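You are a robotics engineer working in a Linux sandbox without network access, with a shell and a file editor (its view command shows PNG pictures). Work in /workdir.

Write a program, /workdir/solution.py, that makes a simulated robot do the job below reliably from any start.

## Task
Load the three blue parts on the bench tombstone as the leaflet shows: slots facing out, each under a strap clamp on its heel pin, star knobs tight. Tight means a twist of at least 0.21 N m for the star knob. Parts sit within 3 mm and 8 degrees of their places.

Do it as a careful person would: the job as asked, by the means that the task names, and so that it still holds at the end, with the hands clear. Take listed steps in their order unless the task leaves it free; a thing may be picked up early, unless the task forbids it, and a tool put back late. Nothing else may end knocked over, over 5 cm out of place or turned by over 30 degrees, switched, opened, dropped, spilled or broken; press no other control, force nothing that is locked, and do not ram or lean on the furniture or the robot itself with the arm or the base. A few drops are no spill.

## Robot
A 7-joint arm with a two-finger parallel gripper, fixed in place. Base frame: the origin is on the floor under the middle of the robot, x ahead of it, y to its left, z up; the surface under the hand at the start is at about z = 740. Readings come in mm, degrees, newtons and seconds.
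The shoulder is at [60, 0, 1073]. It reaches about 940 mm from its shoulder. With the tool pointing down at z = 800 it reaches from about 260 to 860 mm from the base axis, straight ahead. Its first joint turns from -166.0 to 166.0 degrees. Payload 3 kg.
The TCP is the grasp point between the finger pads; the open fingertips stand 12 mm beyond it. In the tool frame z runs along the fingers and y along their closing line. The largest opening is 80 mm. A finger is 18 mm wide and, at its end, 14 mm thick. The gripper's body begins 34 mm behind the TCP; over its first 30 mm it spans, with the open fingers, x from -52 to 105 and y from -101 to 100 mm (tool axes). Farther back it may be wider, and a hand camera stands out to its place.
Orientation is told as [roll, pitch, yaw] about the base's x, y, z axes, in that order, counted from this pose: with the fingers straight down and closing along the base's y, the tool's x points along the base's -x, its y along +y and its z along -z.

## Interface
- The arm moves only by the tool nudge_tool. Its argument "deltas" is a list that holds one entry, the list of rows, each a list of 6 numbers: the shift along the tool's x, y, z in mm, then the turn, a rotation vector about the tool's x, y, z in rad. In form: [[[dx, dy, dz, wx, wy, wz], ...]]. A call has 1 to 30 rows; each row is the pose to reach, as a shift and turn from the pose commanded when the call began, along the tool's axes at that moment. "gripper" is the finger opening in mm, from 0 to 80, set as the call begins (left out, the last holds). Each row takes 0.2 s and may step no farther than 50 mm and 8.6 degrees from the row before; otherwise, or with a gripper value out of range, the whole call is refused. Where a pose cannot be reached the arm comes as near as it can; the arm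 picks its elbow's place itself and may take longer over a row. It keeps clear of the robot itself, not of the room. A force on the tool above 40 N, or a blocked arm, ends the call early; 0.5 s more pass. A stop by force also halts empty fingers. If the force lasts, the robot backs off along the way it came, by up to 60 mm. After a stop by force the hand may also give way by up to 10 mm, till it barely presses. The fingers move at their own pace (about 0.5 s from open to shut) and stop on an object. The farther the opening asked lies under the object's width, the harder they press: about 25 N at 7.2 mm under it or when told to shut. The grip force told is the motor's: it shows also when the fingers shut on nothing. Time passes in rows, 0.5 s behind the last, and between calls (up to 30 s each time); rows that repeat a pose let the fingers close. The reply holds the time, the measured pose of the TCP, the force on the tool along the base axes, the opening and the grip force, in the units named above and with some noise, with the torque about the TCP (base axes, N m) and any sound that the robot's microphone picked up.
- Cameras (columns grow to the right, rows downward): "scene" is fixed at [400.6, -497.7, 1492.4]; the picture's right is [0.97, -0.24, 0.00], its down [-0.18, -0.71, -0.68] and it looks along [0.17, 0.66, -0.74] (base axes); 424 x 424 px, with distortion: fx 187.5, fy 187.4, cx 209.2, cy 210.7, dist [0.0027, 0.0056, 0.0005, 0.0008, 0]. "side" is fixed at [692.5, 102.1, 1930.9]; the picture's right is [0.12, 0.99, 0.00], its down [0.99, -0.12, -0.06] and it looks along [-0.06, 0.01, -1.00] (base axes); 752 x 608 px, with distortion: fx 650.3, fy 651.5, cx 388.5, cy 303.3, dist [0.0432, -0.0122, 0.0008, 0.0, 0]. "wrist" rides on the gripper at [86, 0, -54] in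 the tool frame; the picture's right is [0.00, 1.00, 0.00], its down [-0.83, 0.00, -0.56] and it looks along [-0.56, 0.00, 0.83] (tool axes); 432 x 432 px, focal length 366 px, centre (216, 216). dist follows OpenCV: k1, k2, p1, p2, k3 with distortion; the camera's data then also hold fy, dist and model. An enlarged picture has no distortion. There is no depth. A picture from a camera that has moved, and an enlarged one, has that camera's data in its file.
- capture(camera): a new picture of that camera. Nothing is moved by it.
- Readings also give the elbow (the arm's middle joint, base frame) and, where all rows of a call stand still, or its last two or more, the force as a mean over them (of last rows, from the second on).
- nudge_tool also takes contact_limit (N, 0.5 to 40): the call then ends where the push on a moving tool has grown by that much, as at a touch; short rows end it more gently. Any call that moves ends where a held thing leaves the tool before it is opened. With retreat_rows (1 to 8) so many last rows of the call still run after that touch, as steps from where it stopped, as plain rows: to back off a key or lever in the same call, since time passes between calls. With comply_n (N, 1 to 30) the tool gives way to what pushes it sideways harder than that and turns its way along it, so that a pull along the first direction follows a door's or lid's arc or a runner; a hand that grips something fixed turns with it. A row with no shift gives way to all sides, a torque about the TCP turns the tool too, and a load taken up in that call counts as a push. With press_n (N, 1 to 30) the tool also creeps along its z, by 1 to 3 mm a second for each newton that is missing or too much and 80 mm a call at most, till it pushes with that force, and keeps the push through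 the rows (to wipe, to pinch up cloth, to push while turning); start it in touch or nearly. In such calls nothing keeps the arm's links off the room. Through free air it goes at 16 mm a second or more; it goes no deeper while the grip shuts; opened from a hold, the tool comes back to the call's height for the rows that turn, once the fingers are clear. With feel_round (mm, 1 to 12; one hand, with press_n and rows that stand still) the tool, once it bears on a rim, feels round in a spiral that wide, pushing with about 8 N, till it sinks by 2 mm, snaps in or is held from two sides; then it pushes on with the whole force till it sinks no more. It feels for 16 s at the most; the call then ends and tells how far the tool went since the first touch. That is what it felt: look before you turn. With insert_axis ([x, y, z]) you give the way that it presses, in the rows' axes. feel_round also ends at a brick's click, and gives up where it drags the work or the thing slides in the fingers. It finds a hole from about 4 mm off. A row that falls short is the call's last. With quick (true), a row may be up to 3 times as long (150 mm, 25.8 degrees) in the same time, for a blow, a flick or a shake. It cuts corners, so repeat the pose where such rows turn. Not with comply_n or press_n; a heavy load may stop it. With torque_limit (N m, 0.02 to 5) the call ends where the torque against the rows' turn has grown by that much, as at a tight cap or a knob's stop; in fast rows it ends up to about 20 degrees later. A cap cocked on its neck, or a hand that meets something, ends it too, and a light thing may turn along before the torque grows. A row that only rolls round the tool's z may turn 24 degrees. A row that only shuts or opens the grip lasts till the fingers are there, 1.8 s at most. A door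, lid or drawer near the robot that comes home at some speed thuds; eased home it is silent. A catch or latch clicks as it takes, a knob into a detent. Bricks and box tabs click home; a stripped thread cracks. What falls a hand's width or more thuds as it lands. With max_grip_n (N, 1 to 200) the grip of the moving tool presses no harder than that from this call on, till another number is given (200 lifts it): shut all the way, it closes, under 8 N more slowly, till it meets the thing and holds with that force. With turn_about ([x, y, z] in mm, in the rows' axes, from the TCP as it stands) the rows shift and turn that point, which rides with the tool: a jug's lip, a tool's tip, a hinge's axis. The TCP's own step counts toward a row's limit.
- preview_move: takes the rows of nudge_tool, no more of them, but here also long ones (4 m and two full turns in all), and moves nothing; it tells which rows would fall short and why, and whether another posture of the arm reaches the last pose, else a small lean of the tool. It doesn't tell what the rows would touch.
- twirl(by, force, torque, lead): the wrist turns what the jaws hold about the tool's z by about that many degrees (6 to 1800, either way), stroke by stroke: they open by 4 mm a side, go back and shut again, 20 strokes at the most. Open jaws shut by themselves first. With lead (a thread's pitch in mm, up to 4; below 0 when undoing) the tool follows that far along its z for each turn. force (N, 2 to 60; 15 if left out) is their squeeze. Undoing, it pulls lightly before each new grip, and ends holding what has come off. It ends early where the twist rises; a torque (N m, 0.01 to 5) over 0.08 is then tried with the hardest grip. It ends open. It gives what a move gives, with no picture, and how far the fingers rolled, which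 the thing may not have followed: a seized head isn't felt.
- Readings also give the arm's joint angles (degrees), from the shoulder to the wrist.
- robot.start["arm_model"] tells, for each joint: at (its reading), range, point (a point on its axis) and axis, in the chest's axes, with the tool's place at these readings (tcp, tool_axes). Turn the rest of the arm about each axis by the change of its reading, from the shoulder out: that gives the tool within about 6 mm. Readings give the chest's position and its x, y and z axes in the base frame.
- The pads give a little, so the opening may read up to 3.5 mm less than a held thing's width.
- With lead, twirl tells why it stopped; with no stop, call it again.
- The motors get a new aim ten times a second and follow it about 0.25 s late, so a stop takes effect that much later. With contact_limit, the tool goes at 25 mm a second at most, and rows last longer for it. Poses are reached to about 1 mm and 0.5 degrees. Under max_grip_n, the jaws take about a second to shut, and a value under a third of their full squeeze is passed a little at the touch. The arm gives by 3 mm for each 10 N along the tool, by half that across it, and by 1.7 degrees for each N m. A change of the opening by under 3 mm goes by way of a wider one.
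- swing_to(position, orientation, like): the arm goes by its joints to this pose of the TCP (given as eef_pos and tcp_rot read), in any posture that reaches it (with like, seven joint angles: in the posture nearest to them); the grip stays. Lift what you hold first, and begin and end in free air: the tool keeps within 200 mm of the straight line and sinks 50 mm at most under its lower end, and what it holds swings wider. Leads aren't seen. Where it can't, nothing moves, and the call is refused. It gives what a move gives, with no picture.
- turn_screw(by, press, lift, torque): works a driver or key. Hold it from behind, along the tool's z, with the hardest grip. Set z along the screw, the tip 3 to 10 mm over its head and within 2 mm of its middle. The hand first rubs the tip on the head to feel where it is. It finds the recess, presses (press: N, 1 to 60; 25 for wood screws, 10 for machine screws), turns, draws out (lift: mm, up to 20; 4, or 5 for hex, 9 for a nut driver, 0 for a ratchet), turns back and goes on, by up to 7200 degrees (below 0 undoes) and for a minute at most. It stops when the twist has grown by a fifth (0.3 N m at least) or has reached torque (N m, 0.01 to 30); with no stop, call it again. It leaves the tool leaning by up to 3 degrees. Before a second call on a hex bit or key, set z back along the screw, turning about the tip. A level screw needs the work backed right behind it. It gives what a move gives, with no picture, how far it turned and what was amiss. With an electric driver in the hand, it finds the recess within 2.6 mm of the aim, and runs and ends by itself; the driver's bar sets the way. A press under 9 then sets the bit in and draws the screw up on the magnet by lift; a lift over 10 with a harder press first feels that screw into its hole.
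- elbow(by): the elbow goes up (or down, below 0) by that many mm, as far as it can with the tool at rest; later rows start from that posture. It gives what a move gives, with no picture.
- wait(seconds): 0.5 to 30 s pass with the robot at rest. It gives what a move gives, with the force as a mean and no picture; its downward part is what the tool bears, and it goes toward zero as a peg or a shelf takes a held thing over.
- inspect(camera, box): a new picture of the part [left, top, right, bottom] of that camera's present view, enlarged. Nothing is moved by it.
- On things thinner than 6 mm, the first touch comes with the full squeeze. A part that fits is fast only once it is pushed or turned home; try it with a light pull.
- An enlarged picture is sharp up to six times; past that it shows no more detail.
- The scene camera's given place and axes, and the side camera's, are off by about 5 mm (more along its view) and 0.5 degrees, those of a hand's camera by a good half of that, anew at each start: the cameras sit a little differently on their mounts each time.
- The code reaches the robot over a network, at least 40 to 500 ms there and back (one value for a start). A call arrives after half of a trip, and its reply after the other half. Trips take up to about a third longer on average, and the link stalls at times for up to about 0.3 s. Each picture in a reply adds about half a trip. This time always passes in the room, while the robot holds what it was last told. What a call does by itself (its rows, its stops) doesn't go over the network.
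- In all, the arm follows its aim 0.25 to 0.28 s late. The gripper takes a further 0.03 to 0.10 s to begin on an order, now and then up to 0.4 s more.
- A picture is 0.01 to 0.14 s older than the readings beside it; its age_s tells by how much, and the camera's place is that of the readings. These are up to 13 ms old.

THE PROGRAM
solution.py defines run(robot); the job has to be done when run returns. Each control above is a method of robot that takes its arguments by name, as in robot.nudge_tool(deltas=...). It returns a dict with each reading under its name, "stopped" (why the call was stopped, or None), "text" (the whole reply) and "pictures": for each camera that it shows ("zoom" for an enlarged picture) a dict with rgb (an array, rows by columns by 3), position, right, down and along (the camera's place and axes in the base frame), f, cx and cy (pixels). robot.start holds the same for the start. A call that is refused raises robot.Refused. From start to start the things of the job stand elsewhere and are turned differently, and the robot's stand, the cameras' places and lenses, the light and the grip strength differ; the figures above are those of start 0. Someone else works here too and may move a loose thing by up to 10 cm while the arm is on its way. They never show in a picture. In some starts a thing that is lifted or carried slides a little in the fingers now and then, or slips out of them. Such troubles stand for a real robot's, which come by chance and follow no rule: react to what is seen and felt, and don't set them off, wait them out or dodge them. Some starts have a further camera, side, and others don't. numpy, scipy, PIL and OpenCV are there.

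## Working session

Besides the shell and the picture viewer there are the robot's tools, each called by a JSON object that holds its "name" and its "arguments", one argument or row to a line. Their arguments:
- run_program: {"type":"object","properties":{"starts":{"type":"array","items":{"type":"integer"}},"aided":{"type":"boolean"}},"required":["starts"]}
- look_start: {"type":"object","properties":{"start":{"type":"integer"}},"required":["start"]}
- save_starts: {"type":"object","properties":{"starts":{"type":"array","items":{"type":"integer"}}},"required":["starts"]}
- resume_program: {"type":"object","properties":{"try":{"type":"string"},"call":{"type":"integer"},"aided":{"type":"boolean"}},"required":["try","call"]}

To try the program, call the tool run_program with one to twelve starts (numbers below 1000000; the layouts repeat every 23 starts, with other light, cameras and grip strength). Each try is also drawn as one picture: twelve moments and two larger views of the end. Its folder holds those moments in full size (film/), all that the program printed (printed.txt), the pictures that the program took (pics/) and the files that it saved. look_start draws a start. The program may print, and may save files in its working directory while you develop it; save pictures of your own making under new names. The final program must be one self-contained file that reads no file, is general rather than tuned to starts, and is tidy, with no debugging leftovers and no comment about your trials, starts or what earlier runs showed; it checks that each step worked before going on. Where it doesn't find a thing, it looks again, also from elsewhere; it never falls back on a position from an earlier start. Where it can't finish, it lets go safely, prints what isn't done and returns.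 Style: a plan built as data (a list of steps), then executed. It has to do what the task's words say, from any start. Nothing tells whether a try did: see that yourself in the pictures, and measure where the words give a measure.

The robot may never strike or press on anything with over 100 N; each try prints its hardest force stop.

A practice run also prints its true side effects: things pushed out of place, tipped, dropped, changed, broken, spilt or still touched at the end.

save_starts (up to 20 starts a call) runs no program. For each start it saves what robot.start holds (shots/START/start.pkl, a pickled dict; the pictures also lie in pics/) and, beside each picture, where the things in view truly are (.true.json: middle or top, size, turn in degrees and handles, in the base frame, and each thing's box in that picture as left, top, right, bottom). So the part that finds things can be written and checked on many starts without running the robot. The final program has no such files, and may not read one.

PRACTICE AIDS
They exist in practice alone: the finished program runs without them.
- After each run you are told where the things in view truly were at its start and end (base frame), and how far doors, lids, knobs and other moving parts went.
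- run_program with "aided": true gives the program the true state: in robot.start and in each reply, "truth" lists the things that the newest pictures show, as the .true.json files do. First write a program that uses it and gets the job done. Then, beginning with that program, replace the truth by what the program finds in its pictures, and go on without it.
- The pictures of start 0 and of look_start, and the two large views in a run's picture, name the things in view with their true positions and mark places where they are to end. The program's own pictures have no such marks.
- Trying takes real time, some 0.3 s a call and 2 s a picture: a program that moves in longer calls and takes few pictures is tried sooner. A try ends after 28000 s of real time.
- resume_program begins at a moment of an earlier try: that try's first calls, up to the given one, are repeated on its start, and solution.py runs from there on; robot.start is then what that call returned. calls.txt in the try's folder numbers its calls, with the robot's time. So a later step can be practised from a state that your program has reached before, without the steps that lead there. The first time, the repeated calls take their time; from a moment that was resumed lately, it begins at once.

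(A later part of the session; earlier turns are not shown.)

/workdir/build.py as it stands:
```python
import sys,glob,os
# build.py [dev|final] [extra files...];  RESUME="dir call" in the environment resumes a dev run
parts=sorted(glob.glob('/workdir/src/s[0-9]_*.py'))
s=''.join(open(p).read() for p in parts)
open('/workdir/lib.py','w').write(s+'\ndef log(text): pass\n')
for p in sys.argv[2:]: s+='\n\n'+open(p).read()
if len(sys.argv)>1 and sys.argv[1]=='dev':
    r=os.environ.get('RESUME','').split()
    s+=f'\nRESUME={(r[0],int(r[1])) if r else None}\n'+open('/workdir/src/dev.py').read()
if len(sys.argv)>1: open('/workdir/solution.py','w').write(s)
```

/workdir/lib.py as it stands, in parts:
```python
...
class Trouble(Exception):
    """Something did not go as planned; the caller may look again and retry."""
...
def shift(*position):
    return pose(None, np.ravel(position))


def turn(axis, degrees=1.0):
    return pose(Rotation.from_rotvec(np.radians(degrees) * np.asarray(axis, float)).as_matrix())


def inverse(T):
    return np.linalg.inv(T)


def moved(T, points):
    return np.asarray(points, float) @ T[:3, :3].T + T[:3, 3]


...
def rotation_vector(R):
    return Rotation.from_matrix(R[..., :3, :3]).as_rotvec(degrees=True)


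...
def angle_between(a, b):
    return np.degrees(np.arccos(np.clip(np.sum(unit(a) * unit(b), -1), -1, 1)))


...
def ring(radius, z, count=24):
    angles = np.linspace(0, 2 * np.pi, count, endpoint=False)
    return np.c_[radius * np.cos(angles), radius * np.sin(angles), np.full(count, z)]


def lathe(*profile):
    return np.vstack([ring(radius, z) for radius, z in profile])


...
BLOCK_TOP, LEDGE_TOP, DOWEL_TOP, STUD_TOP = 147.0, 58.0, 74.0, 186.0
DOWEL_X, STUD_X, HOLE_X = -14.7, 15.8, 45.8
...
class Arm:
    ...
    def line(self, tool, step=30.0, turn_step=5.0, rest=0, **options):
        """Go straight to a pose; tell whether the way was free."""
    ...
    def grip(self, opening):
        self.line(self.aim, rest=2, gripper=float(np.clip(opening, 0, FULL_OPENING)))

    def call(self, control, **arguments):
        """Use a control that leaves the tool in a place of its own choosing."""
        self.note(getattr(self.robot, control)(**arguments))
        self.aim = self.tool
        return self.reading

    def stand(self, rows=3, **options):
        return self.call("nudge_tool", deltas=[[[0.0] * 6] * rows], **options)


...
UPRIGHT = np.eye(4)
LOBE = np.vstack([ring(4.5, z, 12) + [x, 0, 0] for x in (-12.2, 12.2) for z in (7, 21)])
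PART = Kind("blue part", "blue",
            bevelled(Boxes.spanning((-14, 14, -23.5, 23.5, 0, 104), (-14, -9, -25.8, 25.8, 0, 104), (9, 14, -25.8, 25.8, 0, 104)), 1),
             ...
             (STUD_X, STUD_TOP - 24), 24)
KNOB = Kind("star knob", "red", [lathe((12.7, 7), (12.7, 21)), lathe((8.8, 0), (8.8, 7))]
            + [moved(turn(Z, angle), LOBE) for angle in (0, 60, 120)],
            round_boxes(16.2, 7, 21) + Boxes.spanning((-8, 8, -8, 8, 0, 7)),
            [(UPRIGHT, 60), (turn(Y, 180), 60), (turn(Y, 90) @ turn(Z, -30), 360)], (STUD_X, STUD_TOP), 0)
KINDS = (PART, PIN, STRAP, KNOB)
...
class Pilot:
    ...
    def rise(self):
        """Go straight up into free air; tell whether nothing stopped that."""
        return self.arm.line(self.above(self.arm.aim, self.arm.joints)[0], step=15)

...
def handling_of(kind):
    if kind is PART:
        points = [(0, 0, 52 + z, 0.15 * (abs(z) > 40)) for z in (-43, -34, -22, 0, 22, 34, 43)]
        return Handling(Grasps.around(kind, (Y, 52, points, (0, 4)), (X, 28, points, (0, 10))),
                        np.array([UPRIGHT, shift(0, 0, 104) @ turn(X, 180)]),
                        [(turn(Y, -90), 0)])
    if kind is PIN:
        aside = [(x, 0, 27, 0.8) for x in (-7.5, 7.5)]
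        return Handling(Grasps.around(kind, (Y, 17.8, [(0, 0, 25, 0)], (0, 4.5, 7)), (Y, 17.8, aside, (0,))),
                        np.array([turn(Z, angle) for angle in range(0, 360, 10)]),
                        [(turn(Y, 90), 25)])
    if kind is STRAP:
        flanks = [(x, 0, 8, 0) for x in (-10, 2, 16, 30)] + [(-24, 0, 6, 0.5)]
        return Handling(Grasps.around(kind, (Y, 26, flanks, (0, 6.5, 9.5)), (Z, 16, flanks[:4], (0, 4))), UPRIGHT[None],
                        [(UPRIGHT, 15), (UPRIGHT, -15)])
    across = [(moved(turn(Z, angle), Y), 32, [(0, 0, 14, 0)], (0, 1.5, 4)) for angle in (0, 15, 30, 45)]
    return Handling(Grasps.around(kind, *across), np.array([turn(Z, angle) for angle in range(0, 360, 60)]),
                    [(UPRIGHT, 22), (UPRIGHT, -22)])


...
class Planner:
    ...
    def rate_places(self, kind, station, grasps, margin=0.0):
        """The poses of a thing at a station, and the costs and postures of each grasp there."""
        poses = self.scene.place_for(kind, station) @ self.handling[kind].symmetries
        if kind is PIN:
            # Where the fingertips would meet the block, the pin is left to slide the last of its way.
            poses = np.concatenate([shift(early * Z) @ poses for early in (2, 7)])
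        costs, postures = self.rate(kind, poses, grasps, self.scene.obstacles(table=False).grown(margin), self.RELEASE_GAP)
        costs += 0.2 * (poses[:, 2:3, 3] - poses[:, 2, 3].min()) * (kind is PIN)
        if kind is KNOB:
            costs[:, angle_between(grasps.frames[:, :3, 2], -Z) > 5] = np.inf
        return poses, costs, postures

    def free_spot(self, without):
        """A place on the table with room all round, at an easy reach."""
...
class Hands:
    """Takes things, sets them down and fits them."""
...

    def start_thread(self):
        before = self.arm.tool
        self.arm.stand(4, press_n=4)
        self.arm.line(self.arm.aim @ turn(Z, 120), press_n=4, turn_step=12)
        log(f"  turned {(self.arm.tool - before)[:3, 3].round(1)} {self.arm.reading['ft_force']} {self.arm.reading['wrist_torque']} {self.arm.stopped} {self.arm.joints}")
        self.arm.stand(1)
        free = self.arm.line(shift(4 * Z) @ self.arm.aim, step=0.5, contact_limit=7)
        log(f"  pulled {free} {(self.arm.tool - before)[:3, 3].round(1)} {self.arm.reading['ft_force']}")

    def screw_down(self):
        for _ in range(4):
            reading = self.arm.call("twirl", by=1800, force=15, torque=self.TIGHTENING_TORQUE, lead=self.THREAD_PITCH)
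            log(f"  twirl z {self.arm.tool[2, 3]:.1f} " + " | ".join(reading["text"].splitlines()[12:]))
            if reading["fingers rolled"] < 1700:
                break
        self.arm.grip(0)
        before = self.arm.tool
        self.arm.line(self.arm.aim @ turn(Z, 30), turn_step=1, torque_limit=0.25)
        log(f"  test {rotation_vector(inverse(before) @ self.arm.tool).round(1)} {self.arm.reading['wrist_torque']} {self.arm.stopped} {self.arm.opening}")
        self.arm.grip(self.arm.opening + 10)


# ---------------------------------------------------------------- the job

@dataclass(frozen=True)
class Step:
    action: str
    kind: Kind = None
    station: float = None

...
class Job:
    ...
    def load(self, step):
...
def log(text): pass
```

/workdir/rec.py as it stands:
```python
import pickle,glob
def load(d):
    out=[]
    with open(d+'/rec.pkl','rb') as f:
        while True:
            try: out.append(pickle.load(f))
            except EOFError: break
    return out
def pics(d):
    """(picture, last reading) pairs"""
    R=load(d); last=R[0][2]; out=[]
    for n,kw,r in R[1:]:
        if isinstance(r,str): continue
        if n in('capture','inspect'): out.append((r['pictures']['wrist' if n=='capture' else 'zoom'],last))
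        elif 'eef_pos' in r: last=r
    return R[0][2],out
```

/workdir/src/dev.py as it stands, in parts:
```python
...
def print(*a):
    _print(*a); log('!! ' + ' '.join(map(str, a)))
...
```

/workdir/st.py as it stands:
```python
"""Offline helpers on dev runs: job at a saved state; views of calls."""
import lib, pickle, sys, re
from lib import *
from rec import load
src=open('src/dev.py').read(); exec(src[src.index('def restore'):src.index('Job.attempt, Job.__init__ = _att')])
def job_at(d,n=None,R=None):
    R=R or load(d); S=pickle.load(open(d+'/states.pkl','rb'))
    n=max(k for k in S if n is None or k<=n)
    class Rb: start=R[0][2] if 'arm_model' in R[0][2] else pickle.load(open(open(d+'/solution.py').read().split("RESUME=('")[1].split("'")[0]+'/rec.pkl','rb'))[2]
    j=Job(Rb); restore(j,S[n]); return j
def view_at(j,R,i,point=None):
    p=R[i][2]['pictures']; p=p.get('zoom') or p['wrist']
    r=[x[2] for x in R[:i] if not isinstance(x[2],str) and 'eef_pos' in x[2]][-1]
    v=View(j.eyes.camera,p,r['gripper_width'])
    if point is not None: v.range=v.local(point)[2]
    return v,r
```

```bash
cd /workdir; export OMP_NUM_THREADS=1 OPENBLAS_NUM_THREADS=1; sed -n 28,50p runs/019_start3/log.txt | cut -c1-150; echo; sed -n 155,166p runs/019_start3/log.txt| cut -c1-150; echo; sed -n 22,36p runs/019_start16/log.txt| cut -c1-150; sed -n 80,100p runs/019_start16/log.txt| cut -c1-150; cat > t28.py <<'E'
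from st import *
import sys
d=sys.argv[1]; R=load(d)
for i in range(int(sys.argv[2]),int(sys.argv[3])):
    n,kw,r=R[i]
    if isinstance(r,str): print(i,n,'REFUSED',r[:150]); continue
    if 'eef_pos' not in r: print(i,n); continue
    k={a:b for a,b in kw.items() if a not in('deltas','position','orientation','like')}
    print(i,n,k,len(kw['deltas'][0]) if 'deltas' in kw else '',r['clock'],r['eef_pos'],r['tcp_rot'],'F',r['ft_force'],'T',r['wrist_torque'],'w',r['gripper_width'],'j7',r['joint angles'][6],r['stopped'],' | '.join(r['text'].splitlines()[12:])[:200])
E
```

```text
  firm 0.87 [-0.25  0.36  0.06] [0.1 0.1 0.4]
  slid 0.88 [-1.41  0.24  0.21] [0.2 2.2 0.6]
  staging at [350. 430. 740.]
load blue part at the right station (208 s)
   [call 102]
  blue part at [350.3 429.8 792. ] cost 0.6 lean 7 grasp [ 0.  0. 18.]
  confirm 0.92 [-0.7  0.   0. ] 0.2
  gripped 52.1 off [-0.1 -0.8 -0. ]
!! load blue part at the right station: the blue part did not come up well
load blue part at the right station (234 s)
   [call 117]
survey [0, 3, 3, 3]
survey [1, 3, 3, 3]
  blue part at [353.5 426.7 792. ] cost 0.6 lean 8 grasp [ 0.  0. 18.]
  confirm 0.91 [-0.  -0.1  0. ] 0.4
  gripped 51.7 off [ 0.  -0.5 -0.8]
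  firm 0.95 [ 0.2  -0.37 -0.  ] [ 0.1  0.  -0. ]
  slid 0.96 [ 0.56 -0.37 -1.15] [ 0.3  0.4 -0. ]
  entry off [0.2 0.6 0.8]
  left -0.4 early 0.0 off [ 0.1 -0.2 -0.4] force [1.0, -0.3, 0.1]
inspect blue part (329 s)
   [call 175]
  blue part 0.0 0.78 [-0.   0.  -0.4] -0.0 slots 1.86

  test [-0.6 -0.  29.6] [-0.06, -0.04, 0.0] None 30.8
load star knob at the right station (873 s)
   [call 391]
  star knob at [ 611.  -183.8  750.5] cost 0.4 lean 0 grasp [ 0.  0. 14.]
  confirm 0.65 [-0.1  0.5 -0. ] -0.3
  gripped 30.7 off [-0.3 -0.1  0.6]
!! load star knob at the right station: the star knob did not come up well
load star knob at the right station (902 s)
   [call 406]
survey [0, 0, 0, 1]
!! load star knob at the right station: the star knob cannot be reached
load star knob at the right station (934 s)

  left -0.3 early 0.0 off [ 0.3  0.5 -0.3] force [0.1, 0.4, -0.3]
load blue part at the right station (162 s)
   [call 74]
  blue part at [780.8 309.8 792. ] cost 0.8 lean 0 grasp [ 0.  0. 86.]
  confirm 0.92 [0.1 0.1 0. ] -0.0
  gripped 51.8 off [0.5 0.1 0.2]
!! load blue part at the right station: the blue part did not come up well
load blue part at the right station (197 s)
   [call 90]
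survey [1, 3, 3, 3]
  blue part at [684.4 342.  763.1] cost 5.8 lean 45 grasp [-2.4  0.  98.2]
  confirm 0.90 [-0.5 -0.2 -0. ] 0.0
  gripped 52.0 off [ 0.  -0.3 -0.5]
  firm 0.96 [0.13 0.09 0.24] [-0.  -0.5  0.2]
  slid 0.96 [0.23 0.05 0.18] [-0.  -0.8  0.3]
  heel pin -90.0 0.93 [-0.1  0.3  0.4] -3.8
load strap clamp at the middle station (491 s)
   [call 210]
  strap clamp at [ 418.8 -152.1  748. ] cost 0.8 lean 0 grasp [ 2.   0.  14.5]
  confirm 0.00 [0. 0. 0.] 0.0
!! load strap clamp at the middle station: the strap clamp is not where it was
load strap clamp at the middle station (508 s)
   [call 218]
  strap clamp at [ 391.3 -107.4  748. ] cost 1.0 lean 7 grasp [ 2.8  0.  14.4]
  confirm 0.74 [-0.3  0.7 -0. ] 0.1
  gripped 25.6 off [-0.4 -0.  -0.3]
!! load strap clamp at the middle station: the strap clamp did not come up well
load strap clamp at the middle station (539 s)
   [call 232]
survey [0, 0, 3, 3]
  strap clamp at [ 533.4 -212.5  748. ] cost 0.8 lean 0 grasp [ 2.   0.  14.5]
  confirm 0.89 [-0.2  0.2 -0. ] 0.1
  gripped 25.7 off [-0.7  0.1  0.2]
  firm 0.84 [ 0.   -0.15 -0.04] [ 0.   0.1 -0.2]
  slid 0.85 [ 0.39 -0.1  -0.61] [-0.   0.3 -0.5]
  entry off [ 0.7  0.2 -0.2]
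```

```bash
cd /workdir; export OMP_NUM_THREADS=1 OPENBLAS_NUM_THREADS=1; python3 t28.py runs/019_start3 112 122 | cut -c1-330; echo; python3 t28.py runs/019_start3 401 409| cut -c1-330; echo; python3 t28.py runs/019_start16 85 93| cut -c1-330;  python3 t28.py runs/019_start16 228 235| cut -c1-330
```

```text
112 nudge_tool {'contact_limit': 5.0} 2 225.5 [350.2, 429.8, 871.5] [0.1, 7.3, -179.9] F [-0.4, -1.2, 0.7] T [0.0, 0.02, -0.05] w 61.9 j7 -111.6 None 
113 inspect
114 swing_to {}  226.4 [350.2, 429.8, 871.6] [0.1, 7.3, -179.9] F [-1.4, -0.6, 0.4] T [0.03, 0.01, 0.0] w 61.9 j7 -111.6 None 
115 nudge_tool {'contact_limit': 5.0} 16 230.1 [349.5, 430.6, 826.3] [0.0, 7.3, -179.4] F [-0.4, 0.4, 0.1] T [0.0, 0.03, -0.05] w 61.9 j7 -109.3 None 
116 nudge_tool {'gripper': 0.0} 3 231.5 [349.5, 430.6, 826.0] [0.1, 7.3, -179.4] F [0.1, -1.0, -0.9] T [-0.01, 0.01, -0.03] w 52.1 j7 -109.3 None chest axes: [[1.0, 0.0, 0.0], [0.0, 1.0, 0.0], [0.0, 0.0, 1.0]]
117 nudge_tool {} 9 233.7 [349.5, 430.6, 925.2] [-0.2, 7.5, -179.4] F [0.5, -0.4, 1.4] T [0.05, -0.01, 0.02] w 0.1 j7 -114.2 stopped in row 9: the held thing left the tool; the commanded pose is now the measured one stopped in row 9: the held thing left the tool; the commanded pose is now the measured one
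118 nudge_tool {} 2 234.6 [349.2, 430.2, 923.0] [0.0, 7.3, -179.4] F [-0.1, -0.5, 0.5] T [0.0, 0.01, 0.03] w 0.1 j7 -114.2 None chest axes: [[1.0, 0.0, 0.0], [0.0, 1.0, 0.0], [0.0, 0.0, 1.0]]
119 nudge_tool {} 1 235.4 [349.2, 430.2, 923.0] [0.0, 7.3, -179.4] F [-0.4, 1.0, 0.5] T [-0.01, 0.0, 0.01] w 0.1 j7 -114.2 None chest axes: [[1.0, 0.0, 0.0], [0.0, 1.0, 0.0], [0.0, 0.0, 1.0]]
120 swing_to {}  237.5 [721.6, 325.7, 1167.0] [0.0, 34.0, -160.1] F [0.0, 0.2, -0.8] T [-0.03, 0.0, -0.01] w 0.1 j7 -169.2 None 
121 capture

401 nudge_tool {'contact_limit': 5.0} 10 894.5 [610.6, -183.6, 787.3] [0.3, 0.1, 92.1] F [-0.2, -0.9, 0.5] T [0.03, -0.01, 0.0] w 41.9 j7 -109.7 None 
402 inspect
403 swing_to {}  895.3 [610.8, -182.7, 786.7] [0.3, 0.1, 92.1] F [0.1, -0.5, 0.2] T [0.0, -0.01, 0.03] w 41.9 j7 -109.6 None 
404 nudge_tool {'contact_limit': 5.0} 12 898.3 [611.2, -183.0, 753.6] [0.3, 0.1, 92.1] F [0.3, 0.5, -0.7] T [0.0, 0.03, 0.01] w 41.9 j7 -109.4 None 
405 nudge_tool {'gripper': 0.0} 3 899.6 [611.0, -183.0, 753.4] [0.3, 0.1, 92.1] F [0.9, -0.1, -0.4] T [-0.03, -0.02, 0.01] w 30.7 j7 -109.4 None chest axes: [[1.0, 0.0, 0.0], [0.0, 1.0, 0.0], [0.0, 0.0, 1.0]]
406 nudge_tool {} 9 902.2 [610.7, -183.4, 877.1] [0.2, 0.2, 92.1] F [0.4, 0.9, 0.9] T [0.02, 0.03, 0.03] w 0.1 j7 -109.5 stopped in row 9: the held thing left the tool; the commanded pose is now the measured one stopped in row 9: the held thing left the tool; the commanded pose is now the measured one
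407 nudge_tool {} 2 903.1 [610.5, -183.3, 876.6] [0.2, 0.2, 92.1] F [-0.2, -0.1, -0.1] T [0.0, 0.0, -0.01] w 0.1 j7 -109.5 None chest axes: [[1.0, 0.0, 0.0], [0.0, 1.0, 0.0], [0.0, 0.0, 1.0]]
408 nudge_tool {} 1 903.9 [610.3, -183.4, 887.1] [0.2, 0.2, 92.1] F [0.1, -0.4, -0.7] T [0.03, -0.05, 0.0] w 0.1 j7 -109.5 None 

85 nudge_tool {'contact_limit': 5.0} 2 186.7 [780.5, 310.4, 869.9] [-0.2, -0.1, 45.2] F [0.2, 0.8, 0.0] T [-0.01, -0.02, 0.0] w 61.8 j7 -21.9 None 
86 inspect
87 swing_to {}  188.2 [780.5, 310.4, 870.2] [-0.2, -0.1, 45.2] F [0.2, 0.7, 0.5] T [-0.02, -0.03, -0.01] w 61.8 j7 -21.9 None 
88 nudge_tool {'contact_limit': 5.0} 15 192.1 [780.6, 309.4, 825.8] [-0.2, -0.1, 44.7] F [-1.2, -0.5, 0.4] T [0.03, 0.05, 0.0] w 61.8 j7 -21.4 None 
89 nudge_tool {'gripper': 0.0} 3 193.7 [780.5, 309.5, 825.8] [-0.2, -0.1, 44.7] F [-0.4, -0.5, -0.3] T [0.01, 0.02, 0.02] w 51.8 j7 -21.4 None chest axes: [[1.0, 0.0, 0.0], [0.0, 1.0, 0.0], [0.0, 0.0, 1.0]]
90 nudge_tool {} 9 197.0 [780.8, 309.4, 956.4] [-0.2, -0.2, 44.7] F [-0.2, 0.7, -0.1] T [-0.01, 0.02, -0.02] w 0.0 j7 -21.3 stopped in row 9: the held thing left the tool; the commanded pose is now the measured one stopped in row 9: the held thing left the tool; the commanded pose is now the measured one
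91 nudge_tool {} 2 198.2 [780.8, 309.4, 956.3] [-0.2, -0.2, 44.7] F [-0.3, -0.9, -0.8] T [0.0, -0.03, 0.01] w 0.0 j7 -21.3 None chest axes: [[1.0, 0.0, 0.0], [0.0, 1.0, 0.0], [0.0, 0.0, 1.0]]
92 nudge_tool {} 1 199.3 [780.8, 309.4, 956.3] [-0.2, -0.2, 44.7] F [0.3, 0.4, 0.0] T [0.0, -0.03, -0.01] w 0.0 j7 -21.3 None chest axes: [[1.0, 0.0, 0.0], [0.0, 1.0, 0.0], [0.0, 0.0, 1.0]]
228 inspect
229 swing_to {}  532.6 [392.8, -105.3, 783.3] [-0.1, 7.5, 34.7] F [0.4, 1.3, 0.1] T [0.0, 0.02, 0.01] w 36.1 j7 -27.0 None 
230 nudge_tool {'contact_limit': 5.0} 10 535.4 [393.4, -105.3, 754.7] [-0.1, 7.5, 35.2] F [-0.5, -0.4, -0.5] T [0.03, 0.0, 0.02] w 36.1 j7 -21.7 None 
231 nudge_tool {'gripper': 0.0} 3 537.0 [393.2, -105.3, 754.7] [-0.1, 7.5, 35.2] F [0.1, 1.7, 0.6] T [0.03, -0.05, 0.02] w 25.6 j7 -21.7 None chest axes: [[1.0, 0.0, 0.0], [0.0, 1.0, 0.0], [0.0, 0.0, 1.0]]
232 nudge_tool {} 9 539.4 [392.9, -104.6, 849.9] [-0.3, 7.4, 35.2] F [-1.1, 0.1, 1.3] T [-0.02, -0.06, -0.02] w 0.0 j7 -40.3 stopped in row 8: the held thing left the tool; the commanded pose is now the measured one stopped in row 8: the held thing left the tool; the commanded pose is now the measured one
233 nudge_tool {} 2 540.6 [393.2, -104.8, 848.9] [-0.1, 7.5, 35.2] F [0.2, 0.0, 0.0] T [0.01, 0.0, -0.02] w 0.0 j7 -40.4 None chest axes: [[1.0, 0.0, 0.0], [0.0, 1.0, 0.0], [0.0, 0.0, 1.0]]
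234 nudge_tool {} 3 542.1 [393.3, -105.2, 879.5] [-0.1, 7.4, 35.2] F [0.0, -0.4, -0.6] T [-0.02, -0.05, -0.02] w 0.0 j7 -44.0 None 
```

```bash
cd /workdir; export OMP_NUM_THREADS=1 OPENBLAS_NUM_THREADS=1; python3 - <<'E'
import re
def sub(f,a,b):
    s=open(f).read(); assert s.count(a)==1,(f,a,s.count(a)); open(f,'w').write(s.replace(a,b))
sub('src/s4_scene.py','''LOBE = np.vstack([ring(4.5, z, 12) + [x, 0, 0] for x in (-12.2, 12.2) for z in (7, 21)])
''','''STAR_PROFILE = ((-1, 7.4), (0, 8.4), (0, 20), (-1, 21))
LOBE = np.vstack([ring(4.5 + bevel, z, 12) + [x, 0, 0] for x in (-12.3, 12.3) for bevel, z in STAR_PROFILE])
''')
sub('src/s4_scene.py','''[lathe((12.7, 7), (12.7, 21)), lathe((8.8, 0), (8.8, 7))]''','''[lathe(*[(13.2 + bevel, z) for bevel, z in STAR_PROFILE]), lathe((9.15, 0), (9.15, 8))]''')
sub('src/s4_scene.py','''            [(UPRIGHT, 60), (turn(Y, 180), 60), (turn(Y, 90) @ turn(Z, -30), 360)], (STUD_X, STUD_TOP), 0)''',
'''            [(UPRIGHT, 60), (turn(Y, 180), 60)] + [(turn(Y, tilt) @ turn(Z, -30), 360) for tilt in (90, 54)],
            (STUD_X, STUD_TOP), 0)''')
sub('src/s6_planner.py','''        if kind is KNOB:
            costs[:, angle_between(grasps.frames[:, :3, 2], -Z) > 5] = np.inf
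''','''        if kind is KNOB:
            # It is turned about the tool's axis, and the last joint needs room for that.
            costs[:, angle_between(grasps.frames[:, :3, 2], -Z) > 5] = np.inf
            costs += 0.02 * np.maximum(postures[..., 6] - self.kinematics.low[6] - 70, 0)
''')
sub('src/s6_planner.py','''    across = [(moved(turn(Z, angle), Y), 32, [(0, 0, 14, 0)], (0, 1.5, 4)) for angle in (0, 15, 30, 45)]
''','''    across = [(moved(turn(Z, angle), Y), width, [(0, 0, 15.5, cost), (0, 0, 4.5, cost + 0.5)], (0, 3))
              for angle, width, cost in ((0, 30.7, 0), (15, 32, 0.7), (30, 32.5, 0.5), (45, 32, 0.7))]
''')
s=open('src/s8_job.py').read()
a=s.index('    def start_thread'); b=s.index('# ---------------------------------------------------------------- the job')
s=s[:a]+'''    def start_thread(self):
        """Turn the held knob on its stud until a light pull no longer lifts it."""
        for feeling in ({}, dict(feel_round=2)):
            self.arm.stand(4, press_n=4, **feeling)
            self.arm.line(self.arm.aim @ turn(Z, 100), press_n=4, turn_step=12)
            self.arm.stand(1)
            height = self.arm.tool[2, 3]
            self.arm.line(shift(5 * Z) @ self.arm.aim, step=0.5, contact_limit=7)
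            log(f"  pulled {self.arm.tool[2, 3] - height:.1f} from {height:.1f} {self.arm.reading['ft_force']} {self.arm.stopped} {self.arm.joints[6]}")
            if self.arm.tool[2, 3] < height + 2.5:
                return
        raise Trouble("the star knob did not catch its thread")

    def screw_down(self):
        """With the open fingers round a knob: run it down, and make sure of its twist."""
        for _ in range(5):
            reading = self.arm.call("twirl", by=1800, force=15, torque=self.TIGHTENING_TORQUE, lead=self.THREAD_PITCH)
            log(f"  twirl {self.arm.tool[:3, 3].round(1)} {reading['clock']} {self.arm.joints} {self.arm.stopped} " + " | ".join(reading["text"].splitlines()[13:]))
            if self.arm.stopped:
                break
        self.arm.line(self.arm.aim @ turn(Z, -60), turn_step=15)
        self.arm.grip(0)
        before = self.arm.tool
        self.arm.line(self.arm.aim @ turn(Z, 25), turn_step=1, torque_limit=0.26)
        log(f"  test {rotation_vector(inverse(before) @ self.arm.tool).round(1)} {self.arm.reading['wrist_torque']} {self.arm.stopped} {self.arm.opening}")
        self.arm.grip(self.arm.opening + 14)


'''+s[b:]
open('src/s8_job.py','w').write(s)
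E
cat > sub.py <<'E'
def sub(f,a,b):
    f='/workdir/src/'+[x for x in __import__('os').listdir('/workdir/src') if x.startswith(f)][0]
    s=open(f).read(); assert s.count(a)==1,(f,a,s.count(a)); open(f,'w').write(s.replace(a,b))
def span(f,a,b,new):
    """replace from text a up to (not including) text b"""
    f='/workdir/src/'+[x for x in __import__('os').listdir('/workdir/src') if x.startswith(f)][0]
    s=open(f).read(); assert s.count(a)==1,(a,s.count(a)); i=s.index(a); j=s.index(b,i) if b else len(s); open(f,'w').write(s[:i]+new+s[j:])
E
RESUME="runs/019_start16 322" python3 build.py dev; python3 -c "
from lib import *
P=KNOB.points
for t in range(44,62,2):
    Q=moved(turn(Y,t)@turn(Z,-30),P); print(t,round(Q[P[:,2]<1,2].min()-Q[P[:,2]>7,2].min(),2))
"; sed -n 318,326p runs/019_start16/calls.txt
```

```text
44 -1.85
46 -1.52
48 -1.16
50 -0.8
52 -0.44
54 -0.08
56 0.28
58 0.64
60 1.0
318 713.5 s swing_to
319 713.8 s inspect
320 718.3 s swing_to
321 722.5 s swing_to
322 722.8 s inspect
323 729.5 s swing_to
324 729.8 s inspect
325 733.5 s swing_to
326 733.8 s inspect
```

{"name": "resume_program", "arguments": {
  "try": "019_start16",
  "call": 322
}}

```text
start 16: the program ran to its end; ended at 1442 s after 113 calls; force stops 0; side effects: none; picture: runs/020_start16/film.png
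truly, at the start (base frame, mm): blue part middle [671.0, 406.0, 804.0], turned -66.0 degrees; heel pin middle [703.0, -211.0, 757.0], turned -83.0 degrees; strap clamp middle [419.0, -151.0, 748.0], turned -46.0 degrees; blue part middle [781.0, 310.0, 792.0], turned 135.0 degrees; heel pin middle [722.0, 18.0, 757.0], turned -178.0 degrees; strap clamp middle [730.0, -390.0, 748.0], turned -98.0 degrees; blue part middle [794.0, 122.0, 792.0], turned 125.0 degrees; heel pin middle [698.0, -270.0, 757.0], turned -149.0 degrees; strap clamp middle [533.0, -213.0, 748.0], turned -153.0 degrees; star knob middle [472.0, 70.0, 750.0], turned -135.0 degrees; star knob middle [596.0, -365.0, 750.0], turned -11.0 degrees; star knob middle [470.0, -393.0, 750.0], turned -165.0 degrees
truly, at the end (base frame, mm): blue part middle [585.0, 110.0, 850.0], turned -90.0 degrees; heel pin middle [646.0, 110.0, 889.0], turned 6.0 degrees; strap clamp middle [617.0, 19.0, 910.0], turned -90.0 degrees; blue part middle [586.0, 20.0, 850.0], turned -89.0 degrees; heel pin middle [646.0, 20.0, 889.0], turned -17.0 degrees; strap clamp middle [618.0, 199.0, 910.0], turned -90.0 degrees; blue part middle [585.0, 200.0, 850.0], turned -90.0 degrees; heel pin middle [646.0, 200.0, 889.0], turned -66.0 degrees; strap clamp middle [617.0, 110.0, 910.0], turned -90.0 degrees; star knob middle [616.0, 20.0, 928.0], turned 34.0 degrees; star knob middle [616.0, 200.0, 928.0], turned 95.0 degrees; star knob middle [616.0, 110.0, 928.0], turned -104.0 degrees
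The tombstone is loaded.
```

```bash
cd /workdir; cut -c1-330 runs/020_start16/log.txt
```

```text
load star knob at the middle station (722 s)
   [call 0]
  star knob at [ 470.  -393.3  750.5] cost 0.0 lean 0 grasp [ 0.   0.  15.5]
  confirm 0.93 [-0.1 -0.   0. ] 0.2
  gripped 31.3 off [-0.1 -0.7 -0.3]
  firm 0.51 [ 0.33 -0.02  0.05] [-0.  0.  0.]
  slid 0.57 [ 1.25  0.01 -0.59] [0.  2.6 0.1]
  entry off [-0.1  0.   0.6]
  left -0.3 early 0.0 off [ 0.3  0.5 -0.3] force [3.6, 1.3, 0.2]
  pulled 0.0 from 941.5 [3.9, 2.4, -0.7] stopped in row 8: the force on the tool changed by as much as was asked; the commanded pose now lies on the row's line, as far along as the tool got -70.4
  twirl [616.4 110.7 938.5] 839.9 [ 54.7  18.2 -44.8 122.2  19.   46.1 118.3] None strokes: 7
  twirl [615.8 109.9 936.6] 904.4 [ 55.9  18.5 -46.  122.7  19.9  45.2 118.4] None strokes: 6
  twirl [615.4 109.2 936.7] 949.7 [ 24.7  13.2 -13.9 123.3   5.3  43.4 -48. ] the twist at the wrist rose to the torque asked for strokes: 5 | stopped: the twist at the wrist rose to the torque asked for
  test [0.  0.1 0.4] [0.1, -0.22, 0.04] stopped in row 3: the torque grew by the amount asked; the commanded pose is now the measured one 30.6
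load star knob at the left station (958 s)
   [call 31]
  star knob at [ 595.6 -365.7  750.5] cost 0.0 lean 0 grasp [ 0.   0.  15.5]
  confirm 0.94 [0.2 0.5 0. ] 0.1
  gripped 31.2 off [ 0.1  0.5 -0.1]
  firm 0.98 [ 0.02  0.04 -0.04] [-0.  -0.1  0. ]
  slid 0.97 [ 0.26  0.04 -0.12] [-0.1 -1.2  0.1]
  entry off [ 0.2 -0.1  0.3]
  left -0.7 early 0.0 off [ 0.1  0.2 -0.7] force [-2.1, 0.8, 1.3]
  pulled 0.0 from 940.7 [-0.2, 1.0, -0.6] stopped in row 11: the force on the tool changed by as much as was asked; the commanded pose now lies on the row's line, as far along as the tool got -62.9
  twirl [616.  200.1 937.1] 1074.1 [ 56.5  21.3 -38.5 116.6  17.3  48.3 119. ] None strokes: 7
  twirl [616.  199.7 934.9] 1138.1 [ 56.   21.3 -38.1 116.8  18.5  47.9 118.6] None strokes: 6
  twirl [616.1 199.9 934.8] 1164.7 [ 38.2  18.  -19.3 117.1   9.3  46.5  50.8] the twist at the wrist rose to the torque asked for strokes: 3 | stopped: the twist at the wrist rose to the torque asked for
  test [ 0.1 -0.1  1.4] [0.05, 0.24, -0.22] stopped in row 4: the torque grew by the amount asked; the commanded pose is now the measured one 30.6
load star knob at the right station (1173 s)
   [call 64]
  star knob at [472.1  69.5 750.5] cost 0.0 lean 0 grasp [ 0.   0.  15.5]
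  confirm 0.94 [-0.2  0.6  0. ] -0.4
  gripped 31.3 off [ 0.6  0.7 -0.3]
  firm 0.99 [ 0.26 -0.01  0.08] [-0.  0.  0.]
  slid 0.99 [ 0.17 -0.01  0.21] [-0.  -0.2  0. ]
  entry off [-0.2 -0.3  0.1]
  left -0.6 early 0.0 off [-0.   0.4 -0.6] force [0.0, 0.8, 0.2]
  pulled 0.0 from 941.1 [-1.8, 0.5, -2.0] stopped in row 11: the force on the tool changed by as much as was asked; the commanded pose now lies on the row's line, as far along as the tool got -80.0
  twirl [616.2  20.4 937.4] 1298.7 [ 49.7  17.3 -48.8 124.6  19.7  45.2 118.9] None strokes: 7
  twirl [616.1  20.1 934.2] 1363.4 [ 49.1  17.5 -48.  124.8  19.9  44.5 118.8] None strokes: 6
  twirl [615.7  19.6 934.1] 1408.6 [ 18.9  12.  -17.2 126.    6.9  41.6 -47.2] the twist at the wrist rose to the torque asked for strokes: 5 | stopped: the twist at the wrist rose to the torque asked for
  test [-0.2  0.   0.2] [0.04, 0.04, -0.14] stopped in row 2: the torque grew by the amount asked; the commanded pose is now the measured one 31.0
inspect star knob (1416 s)
   [call 101]
  blue part 0.0 0.85 [-0.3  0.  -1.3] 0.1 slots 1.85
  blue part 90.0 0.87 [-0.1  0.6 -1.4] 0.7 slots 1.78
  blue part -90.0 0.84 [-0.1  0.2 -1. ] 0.7 slots 1.92
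  heel pin 0.0 0.00 [-0.1  0.1  0.6] -0.6
  heel pin 90.0 0.36 [-0.1  0.6  0.5] -0.4
  heel pin -90.0 0.00 [0. 0. 0.] 0.0
  strap clamp 0.0 0.65 [ 0.7  0.  -0.7] -0.1
  strap clamp 90.0 0.59 [ 0.9 -0.1 -1. ] -0.5
  strap clamp -90.0 0.64 [ 0.4 -0.6 -0.6] 0.2
  star knob 0.0 0.79 [ 0.2  0.3 -8.2] 16.3
  star knob 90.0 0.73 [ 0.1  0.2 -7.2] -22.9
  star knob -90.0 0.26 [ 0.5 -1.  -4.1] -1.8
withdraw (1435 s)
   [call 110]
!! The tombstone is loaded.
```

View /workdir/runs/020_start16/film.png

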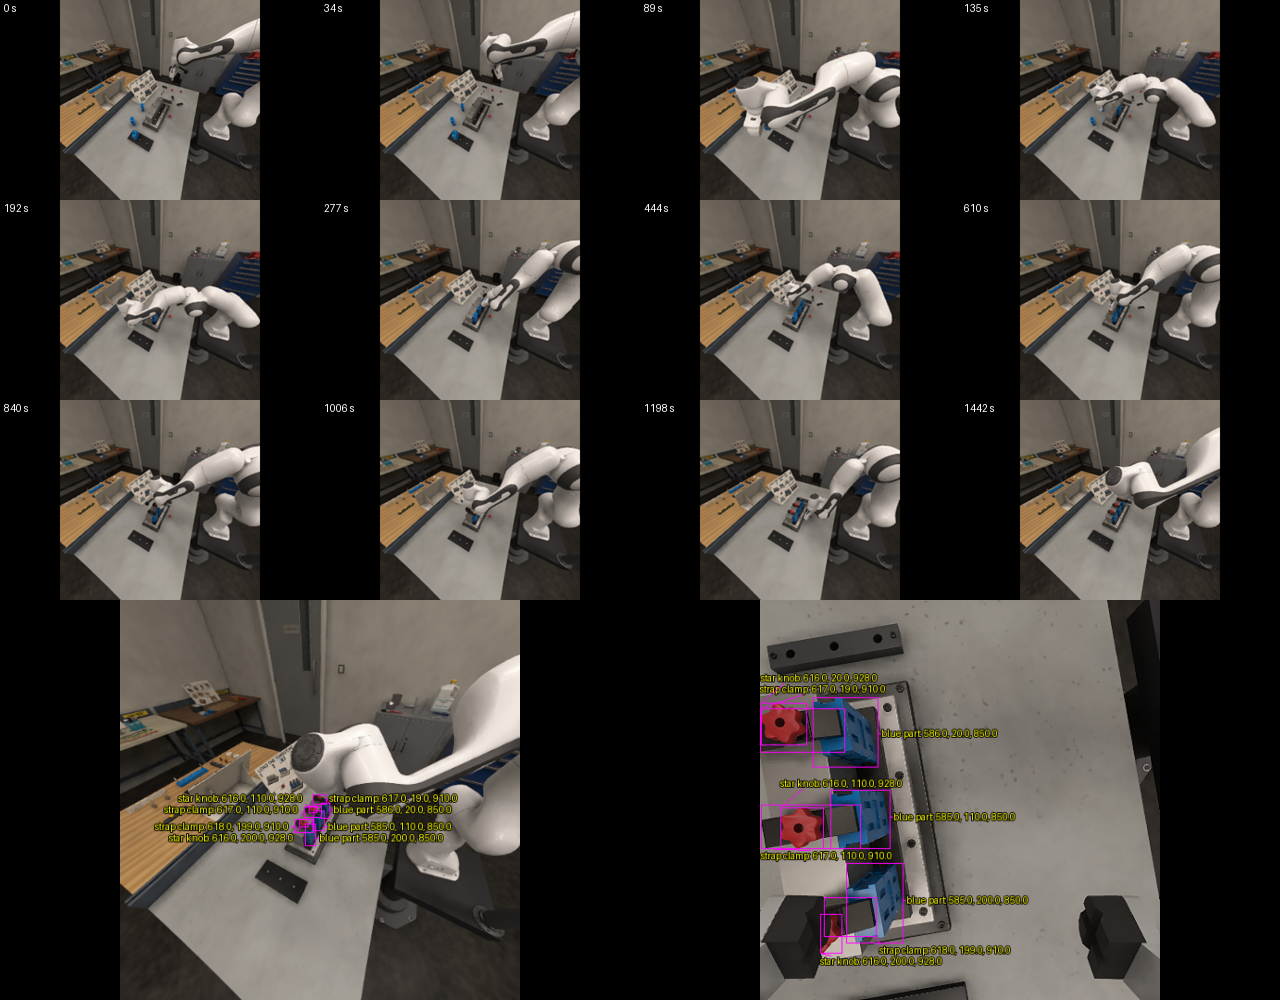

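```bash
cd /workdir; export OMP_NUM_THREADS=1 OPENBLAS_NUM_THREADS=1
for r in "20 31" "56 64" "92 101"; do python3 t28.py runs/020_start16 $r | cut -c1-250; echo; done; ls runs/020_start16; ls -la --time-style=full-iso runs/020_start16 | head
```

```text
20 nudge_tool {'press_n': 4} 9 766.3 [615.9, 110.2, 941.5] [0.1, 0.1, 80.3] F [2.2, 1.3, 3.0] T [0.02, 0.1, 0.01] w 30.3 j7 -70.4 None 
21 nudge_tool {} 1 767.3 [615.9, 110.2, 941.5] [0.1, 0.1, 80.3] F [1.3, 1.8, 3.6] T [0.0, 0.06, 0.03] w 30.3 j7 -70.4 None chest axes: [[1.0, 0.0, 0.0], [0.0, 1.0, 0.0], [0.0, 0.0, 1.0]]
22 nudge_tool {'contact_limit': 7} 11 769.7 [615.9, 110.2, 941.5] [0.1, 0.1, 80.3] F [3.9, 2.4, -0.7] T [0.0, 0.03, 0.02] w 30.3 j7 -70.4 stopped in row 8: the force on the tool changed by as much as was asked; the commanded pose now lies on the row'
23 nudge_tool {'gripper': 39.3} 3 771.8 [615.9, 110.2, 941.5] [0.1, 0.2, 80.2] F [-0.5, 0.4, -0.2] T [0.0, 0.03, 0.03] w 39.6 j7 -70.4 None chest axes: [[1.0, 0.0, 0.0], [0.0, 1.0, 0.0], [0.0, 0.0, 1.0]]
24 twirl {'by': 1800, 'force': 15, 'torque': 0.3, 'lead': 1.25}  839.9 [616.4, 110.7, 938.5] [-0.4, 0.8, -120.4] F [0.8, -0.6, 0.5] T [0.02, -0.03, -0.01] w 47.8 j7 118.3 None fingers rolled: 1100.0 | strokes: 7
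25 twirl {'by': 1800, 'force': 15, 'torque': 0.3, 'lead': 1.25}  904.4 [615.8, 109.9, 936.6] [0.0, 1.1, -121.1] F [0.7, 0.2, -0.4] T [-0.02, -0.03, -0.01] w 47.8 j7 118.4 None fingers rolled: 900.0 | strokes: 6
26 twirl {'by': 1800, 'force': 15, 'torque': 0.3, 'lead': 1.25}  949.7 [615.4, 109.2, 936.7] [-0.1, -0.8, 55.3] F [0.5, 0.0, 0.4] T [0.0, 0.0, 0.01] w 47.9 j7 -48.0 the twist at the wrist rose to the torque asked for fingers rolled: 184.0 | strokes: 
27 nudge_tool {} 5 951.5 [615.1, 109.5, 936.5] [-0.7, -0.5, 115.6] F [0.7, 0.5, 0.9] T [-0.01, 0.01, -0.03] w 47.9 j7 -106.6 None 
28 nudge_tool {'gripper': 0.0} 3 953.1 [616.2, 109.7, 936.9] [-0.6, -0.5, 115.4] F [-1.6, -0.7, 1.8] T [-0.01, -0.2, 0.04] w 30.6 j7 -106.4 None chest axes: [[1.0, 0.0, -0.0001], [0.0, 1.0, 0.0], [0.0001, 0.0, 1.0]]
29 nudge_tool {'torque_limit': 0.26} 25 954.3 [616.2, 109.7, 936.9] [-0.6, -0.4, 115.0] F [1.1, 0.4, -0.1] T [0.1, -0.22, 0.04] w 30.6 j7 -106.0 stopped in row 3: the torque grew by the amount asked; the commanded pose is now the measured one stopped
30 nudge_tool {'gripper': 44.6} 3 955.9 [616.2, 109.7, 936.9] [-0.5, -0.4, 115.1] F [-0.4, -0.8, -0.5] T [0.02, -0.02, 0.0] w 45.3 j7 -106.0 None chest axes: [[1.0, 0.0, 0.0], [0.0, 1.0, 0.0], [0.0, 0.0, 1.0]]

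56 nudge_tool {'gripper': 39.2} 3 1007.5 [616.3, 199.4, 941.0] [-0.1, 0.0, 80.0] F [-0.1, 0.0, 0.1] T [0.02, -0.01, -0.02] w 39.4 j7 -62.9 None chest axes: [[1.0, 0.0, 0.0], [0.0, 1.0, 0.0], [0.0, 0.0, 1.0]]
57 twirl {'by': 1800, 'force': 15, 'torque': 0.3, 'lead': 1.25}  1074.1 [616.0, 200.1, 937.1] [-0.2, -0.4, -110.8] F [1.0, 0.3, -0.9] T [0.02, -0.02, -0.03] w 48.7 j7 119.0 None fingers rolled: 1090.0 | strokes: 7
58 twirl {'by': 1800, 'force': 15, 'torque': 0.3, 'lead': 1.25}  1138.1 [616.0, 199.7, 934.9] [-0.6, 0.3, -111.4] F [0.2, 0.5, 0.2] T [0.01, 0.04, 0.03] w 48.7 j7 118.6 None fingers rolled: 900.0 | strokes: 6
59 twirl {'by': 1800, 'force': 15, 'torque': 0.3, 'lead': 1.25}  1164.7 [616.1, 199.9, 934.8] [0.2, 0.9, -37.5] F [0.4, 0.3, -0.1] T [0.03, 0.04, 0.0] w 48.3 j7 50.8 the twist at the wrist rose to the torque asked for fingers rolled: 116.0 | strokes:
60 nudge_tool {} 5 1166.5 [616.1, 199.2, 935.0] [0.7, 0.3, 22.5] F [0.6, 0.8, -0.6] T [-0.01, 0.02, -0.02] w 48.3 j7 -6.5 None 
61 nudge_tool {'gripper': 0.0} 3 1168.2 [615.8, 199.9, 935.2] [0.7, 0.3, 22.2] F [0.4, 0.7, -0.1] T [0.02, 0.22, -0.13] w 30.6 j7 -6.1 None chest axes: [[1.0, 0.0, 0.0], [0.0, 1.0, 0.0], [0.0, 0.0, 1.0]]
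62 nudge_tool {'torque_limit': 0.26} 25 1169.7 [615.8, 199.9, 935.2] [0.6, 0.2, 20.8] F [-0.9, 0.8, 0.4] T [0.05, 0.24, -0.22] w 30.6 j7 -4.7 stopped in row 4: the torque grew by the amount asked; the commanded pose is now the measured one stopped in
63 nudge_tool {'gripper': 44.6} 3 1171.3 [615.8, 199.9, 935.2] [0.6, 0.2, 20.9] F [0.1, 0.3, -0.2] T [-0.01, 0.02, 0.01] w 44.6 j7 -4.8 None chest axes: [[1.0, 0.0, 0.0], [0.0, 1.0, 0.0], [0.0, 0.0, 1.0]]

92 nudge_tool {'contact_limit': 7} 11 1229.7 [615.8, 19.6, 941.1] [0.0, 0.0, 80.1] F [-1.8, 0.5, -2.0] T [-0.02, 0.04, -0.03] w 31.4 j7 -80.0 stopped in row 11: the force on the tool changed by as much as was asked; the commanded pose now lies on the
93 nudge_tool {'gripper': 39.3} 3 1231.3 [616.6, 19.0, 941.7] [0.0, 0.0, 80.1] F [0.4, 0.5, 0.6] T [-0.03, 0.03, 0.0] w 39.6 j7 -80.1 None chest axes: [[1.0, 0.0, 0.0], [0.0, 1.0, 0.0], [0.0, 0.0, 1.0]]
94 twirl {'by': 1800, 'force': 15, 'torque': 0.3, 'lead': 1.25}  1298.7 [616.2, 20.4, 937.4] [-0.3, 0.9, -130.6] F [-0.2, -0.8, 0.0] T [-0.04, -0.03, 0.01] w 48.5 j7 118.9 None fingers rolled: 1110.0 | strokes: 7
95 twirl {'by': 1800, 'force': 15, 'torque': 0.3, 'lead': 1.25}  1363.4 [616.1, 20.1, 934.2] [-0.2, 1.0, -130.8] F [-0.1, 0.7, 0.0] T [0.02, -0.02, 0.01] w 48.5 j7 118.8 None fingers rolled: 900.0 | strokes: 6
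96 twirl {'by': 1800, 'force': 15, 'torque': 0.3, 'lead': 1.25}  1408.6 [615.7, 19.6, 934.1] [0.0, -1.6, 44.2] F [0.6, 0.3, -1.0] T [0.0, 0.0, 0.04] w 48.8 j7 -47.2 the twist at the wrist rose to the torque asked for fingers rolled: 183.0 | strokes: 
97 nudge_tool {} 5 1410.4 [615.4, 19.0, 934.0] [-1.2, -0.8, 104.3] F [-0.4, -0.4, -0.6] T [-0.07, 0.0, -0.01] w 48.8 j7 -105.8 None 
98 nudge_tool {'gripper': 0.0} 3 1412.0 [616.0, 19.9, 934.1] [-1.2, -0.8, 104.1] F [2.9, 0.3, -0.2] T [-0.05, -0.18, 0.05] w 31.0 j7 -105.5 None chest axes: [[1.0, 0.0, -0.0001], [0.0, 1.0, 0.0], [0.0001, 0.0, 1.0]]
99 nudge_tool {'torque_limit': 0.26} 25 1413.2 [616.0, 19.8, 934.1] [-1.0, -0.8, 103.9] F [-1.9, 0.2, 2.3] T [0.04, 0.04, -0.14] w 31.0 j7 -105.2 stopped in row 2: the torque grew by the amount asked; the commanded pose is now the measured one stoppe
100 nudge_tool {'gripper': 45.0} 3 1414.9 [616.0, 19.8, 934.1] [-0.9, -0.8, 104.0] F [-0.3, 0.5, -0.2] T [0.01, -0.01, -0.01] w 44.7 j7 -105.3 None chest axes: [[1.0, 0.0, 0.0], [0.0, 1.0, 0.0], [0.0, 0.0, 1.0]]

calls.txt
film
film.png
log.txt
pics
printed.txt
rec.pkl
solution.py
states.pkl
total 11104
drwxr-xr-x  4 agent agent     4096 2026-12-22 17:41:43.487606774 +0000 .
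drwxr-xr-x 43 agent agent     4096 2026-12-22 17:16:15.935550944 +0000 ..
-rw-r--r--  1 agent agent     9211 1970-01-01 00:00:00.000000000 +0000 calls.txt
drwxr-xr-x  2 agent agent     4096 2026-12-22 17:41:43.467606774 +0000 film
-rw-r--r--  1 agent agent   996029 1970-01-01 00:00:00.000000000 +0000 film.png
-rw-r--r--  1 agent agent     4047 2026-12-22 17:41:06.791605433 +0000 log.txt
drwxr-xr-x  2 agent agent     4096 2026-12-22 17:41:06.788042032 +0000 pics
-rw-r--r--  1 agent agent       25 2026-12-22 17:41:06.791605433 +0000 printed.txt
-rw-r--r--  1 agent agent 10222715 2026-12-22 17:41:06.791605433 +0000 rec.pkl
```

```bash
cd /workdir; export OMP_NUM_THREADS=1 OPENBLAS_NUM_THREADS=1; cat > x1.py <<'E'
class Done(BaseException): pass
def _screw(self):
    a=self.arm
    for _ in range(5):
        r=a.call("twirl", by=1800, force=15, torque=0.3, lead=1.25)
        log(f"  twirl {a.tool[:3, 3].round(1)} {r['clock']} {a.stopped} {r['fingers rolled']} {r['strokes']}")
        if a.stopped: break
    a.line(a.aim @ turn(Z, -60), turn_step=15)
    a.grip(0)
    t0=a.tool; c0=a.aim
    def show(tag):
        r=a.reading; log(f"{tag} cmd {rotation_vector(inverse(c0)@a.aim)[2]:.1f} got {rotation_vector(inverse(t0)@a.tool)[2]:.1f} T {r['wrist_torque']} w {a.opening} g {r['finger_force']} {r.get('mean force')} {a.stopped} {[l for l in r['text'].splitlines() if 'sound' in l or 'heard' in l]}")
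    show('gripped')
    for k in range(40):
        a.line(a.aim @ turn(Z, 0.5), rest=2); show('fwd')
        if abs(a.reading['wrist_torque'][2])>0.5: break
    for k in range(10):
        a.line(a.aim @ turn(Z, -0.7), rest=2); show('back')
    a.grip(45); self.pilot.rise()
    raise Done
Hands.screw_down=_screw
_run0=run
def run(robot):
    try: _run0(robot)
    except Done: pass
E
RESUME="runs/019_start16 322" python3 build.py dev x1.py
```

```text
(no output)
```

{"name": "resume_program", "arguments": {
  "try": "019_start16",
  "call": 322
}}

```text
start 16: the program ran to its end; ended at 1020 s after 80 calls; force stops 0; side effects: none; picture: runs/021_start16/film.png
truly, at the start (base frame, mm): blue part middle [671.0, 406.0, 804.0], turned -66.0 degrees; heel pin middle [703.0, -211.0, 757.0], turned -83.0 degrees; strap clamp middle [419.0, -151.0, 748.0], turned -46.0 degrees; blue part middle [781.0, 310.0, 792.0], turned 135.0 degrees; heel pin middle [722.0, 18.0, 757.0], turned -178.0 degrees; strap clamp middle [730.0, -390.0, 748.0], turned -98.0 degrees; blue part middle [794.0, 122.0, 792.0], turned 125.0 degrees; heel pin middle [698.0, -270.0, 757.0], turned -149.0 degrees; strap clamp middle [533.0, -213.0, 748.0], turned -153.0 degrees; star knob middle [472.0, 70.0, 750.0], turned -135.0 degrees; star knob middle [596.0, -365.0, 750.0], turned -11.0 degrees; star knob middle [470.0, -393.0, 750.0], turned -165.0 degrees
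truly, at the end (base frame, mm): blue part middle [585.0, 110.0, 850.0], turned -90.0 degrees; heel pin middle [646.0, 110.0, 889.0], turned 6.0 degrees; strap clamp middle [617.0, 19.0, 910.0], turned -90.0 degrees; blue part middle [586.0, 20.0, 850.0], turned -89.0 degrees; strap clamp middle [618.0, 199.0, 910.0], turned -90.0 degrees; blue part middle [585.0, 200.0, 850.0], turned -90.0 degrees; heel pin middle [646.0, 200.0, 889.0], turned -66.0 degrees; strap clamp middle [618.0, 110.0, 910.0], turned -90.0 degrees; star knob middle [472.0, 70.0, 750.0], turned -135.0 degrees; star knob middle [596.0, -365.0, 750.0], turned -11.0 degrees; star knob middle [616.0, 110.0, 928.0], turned -97.0 degrees; leaflet middle [924.0, -143.0, 873.0], turned -95.0 degrees
```

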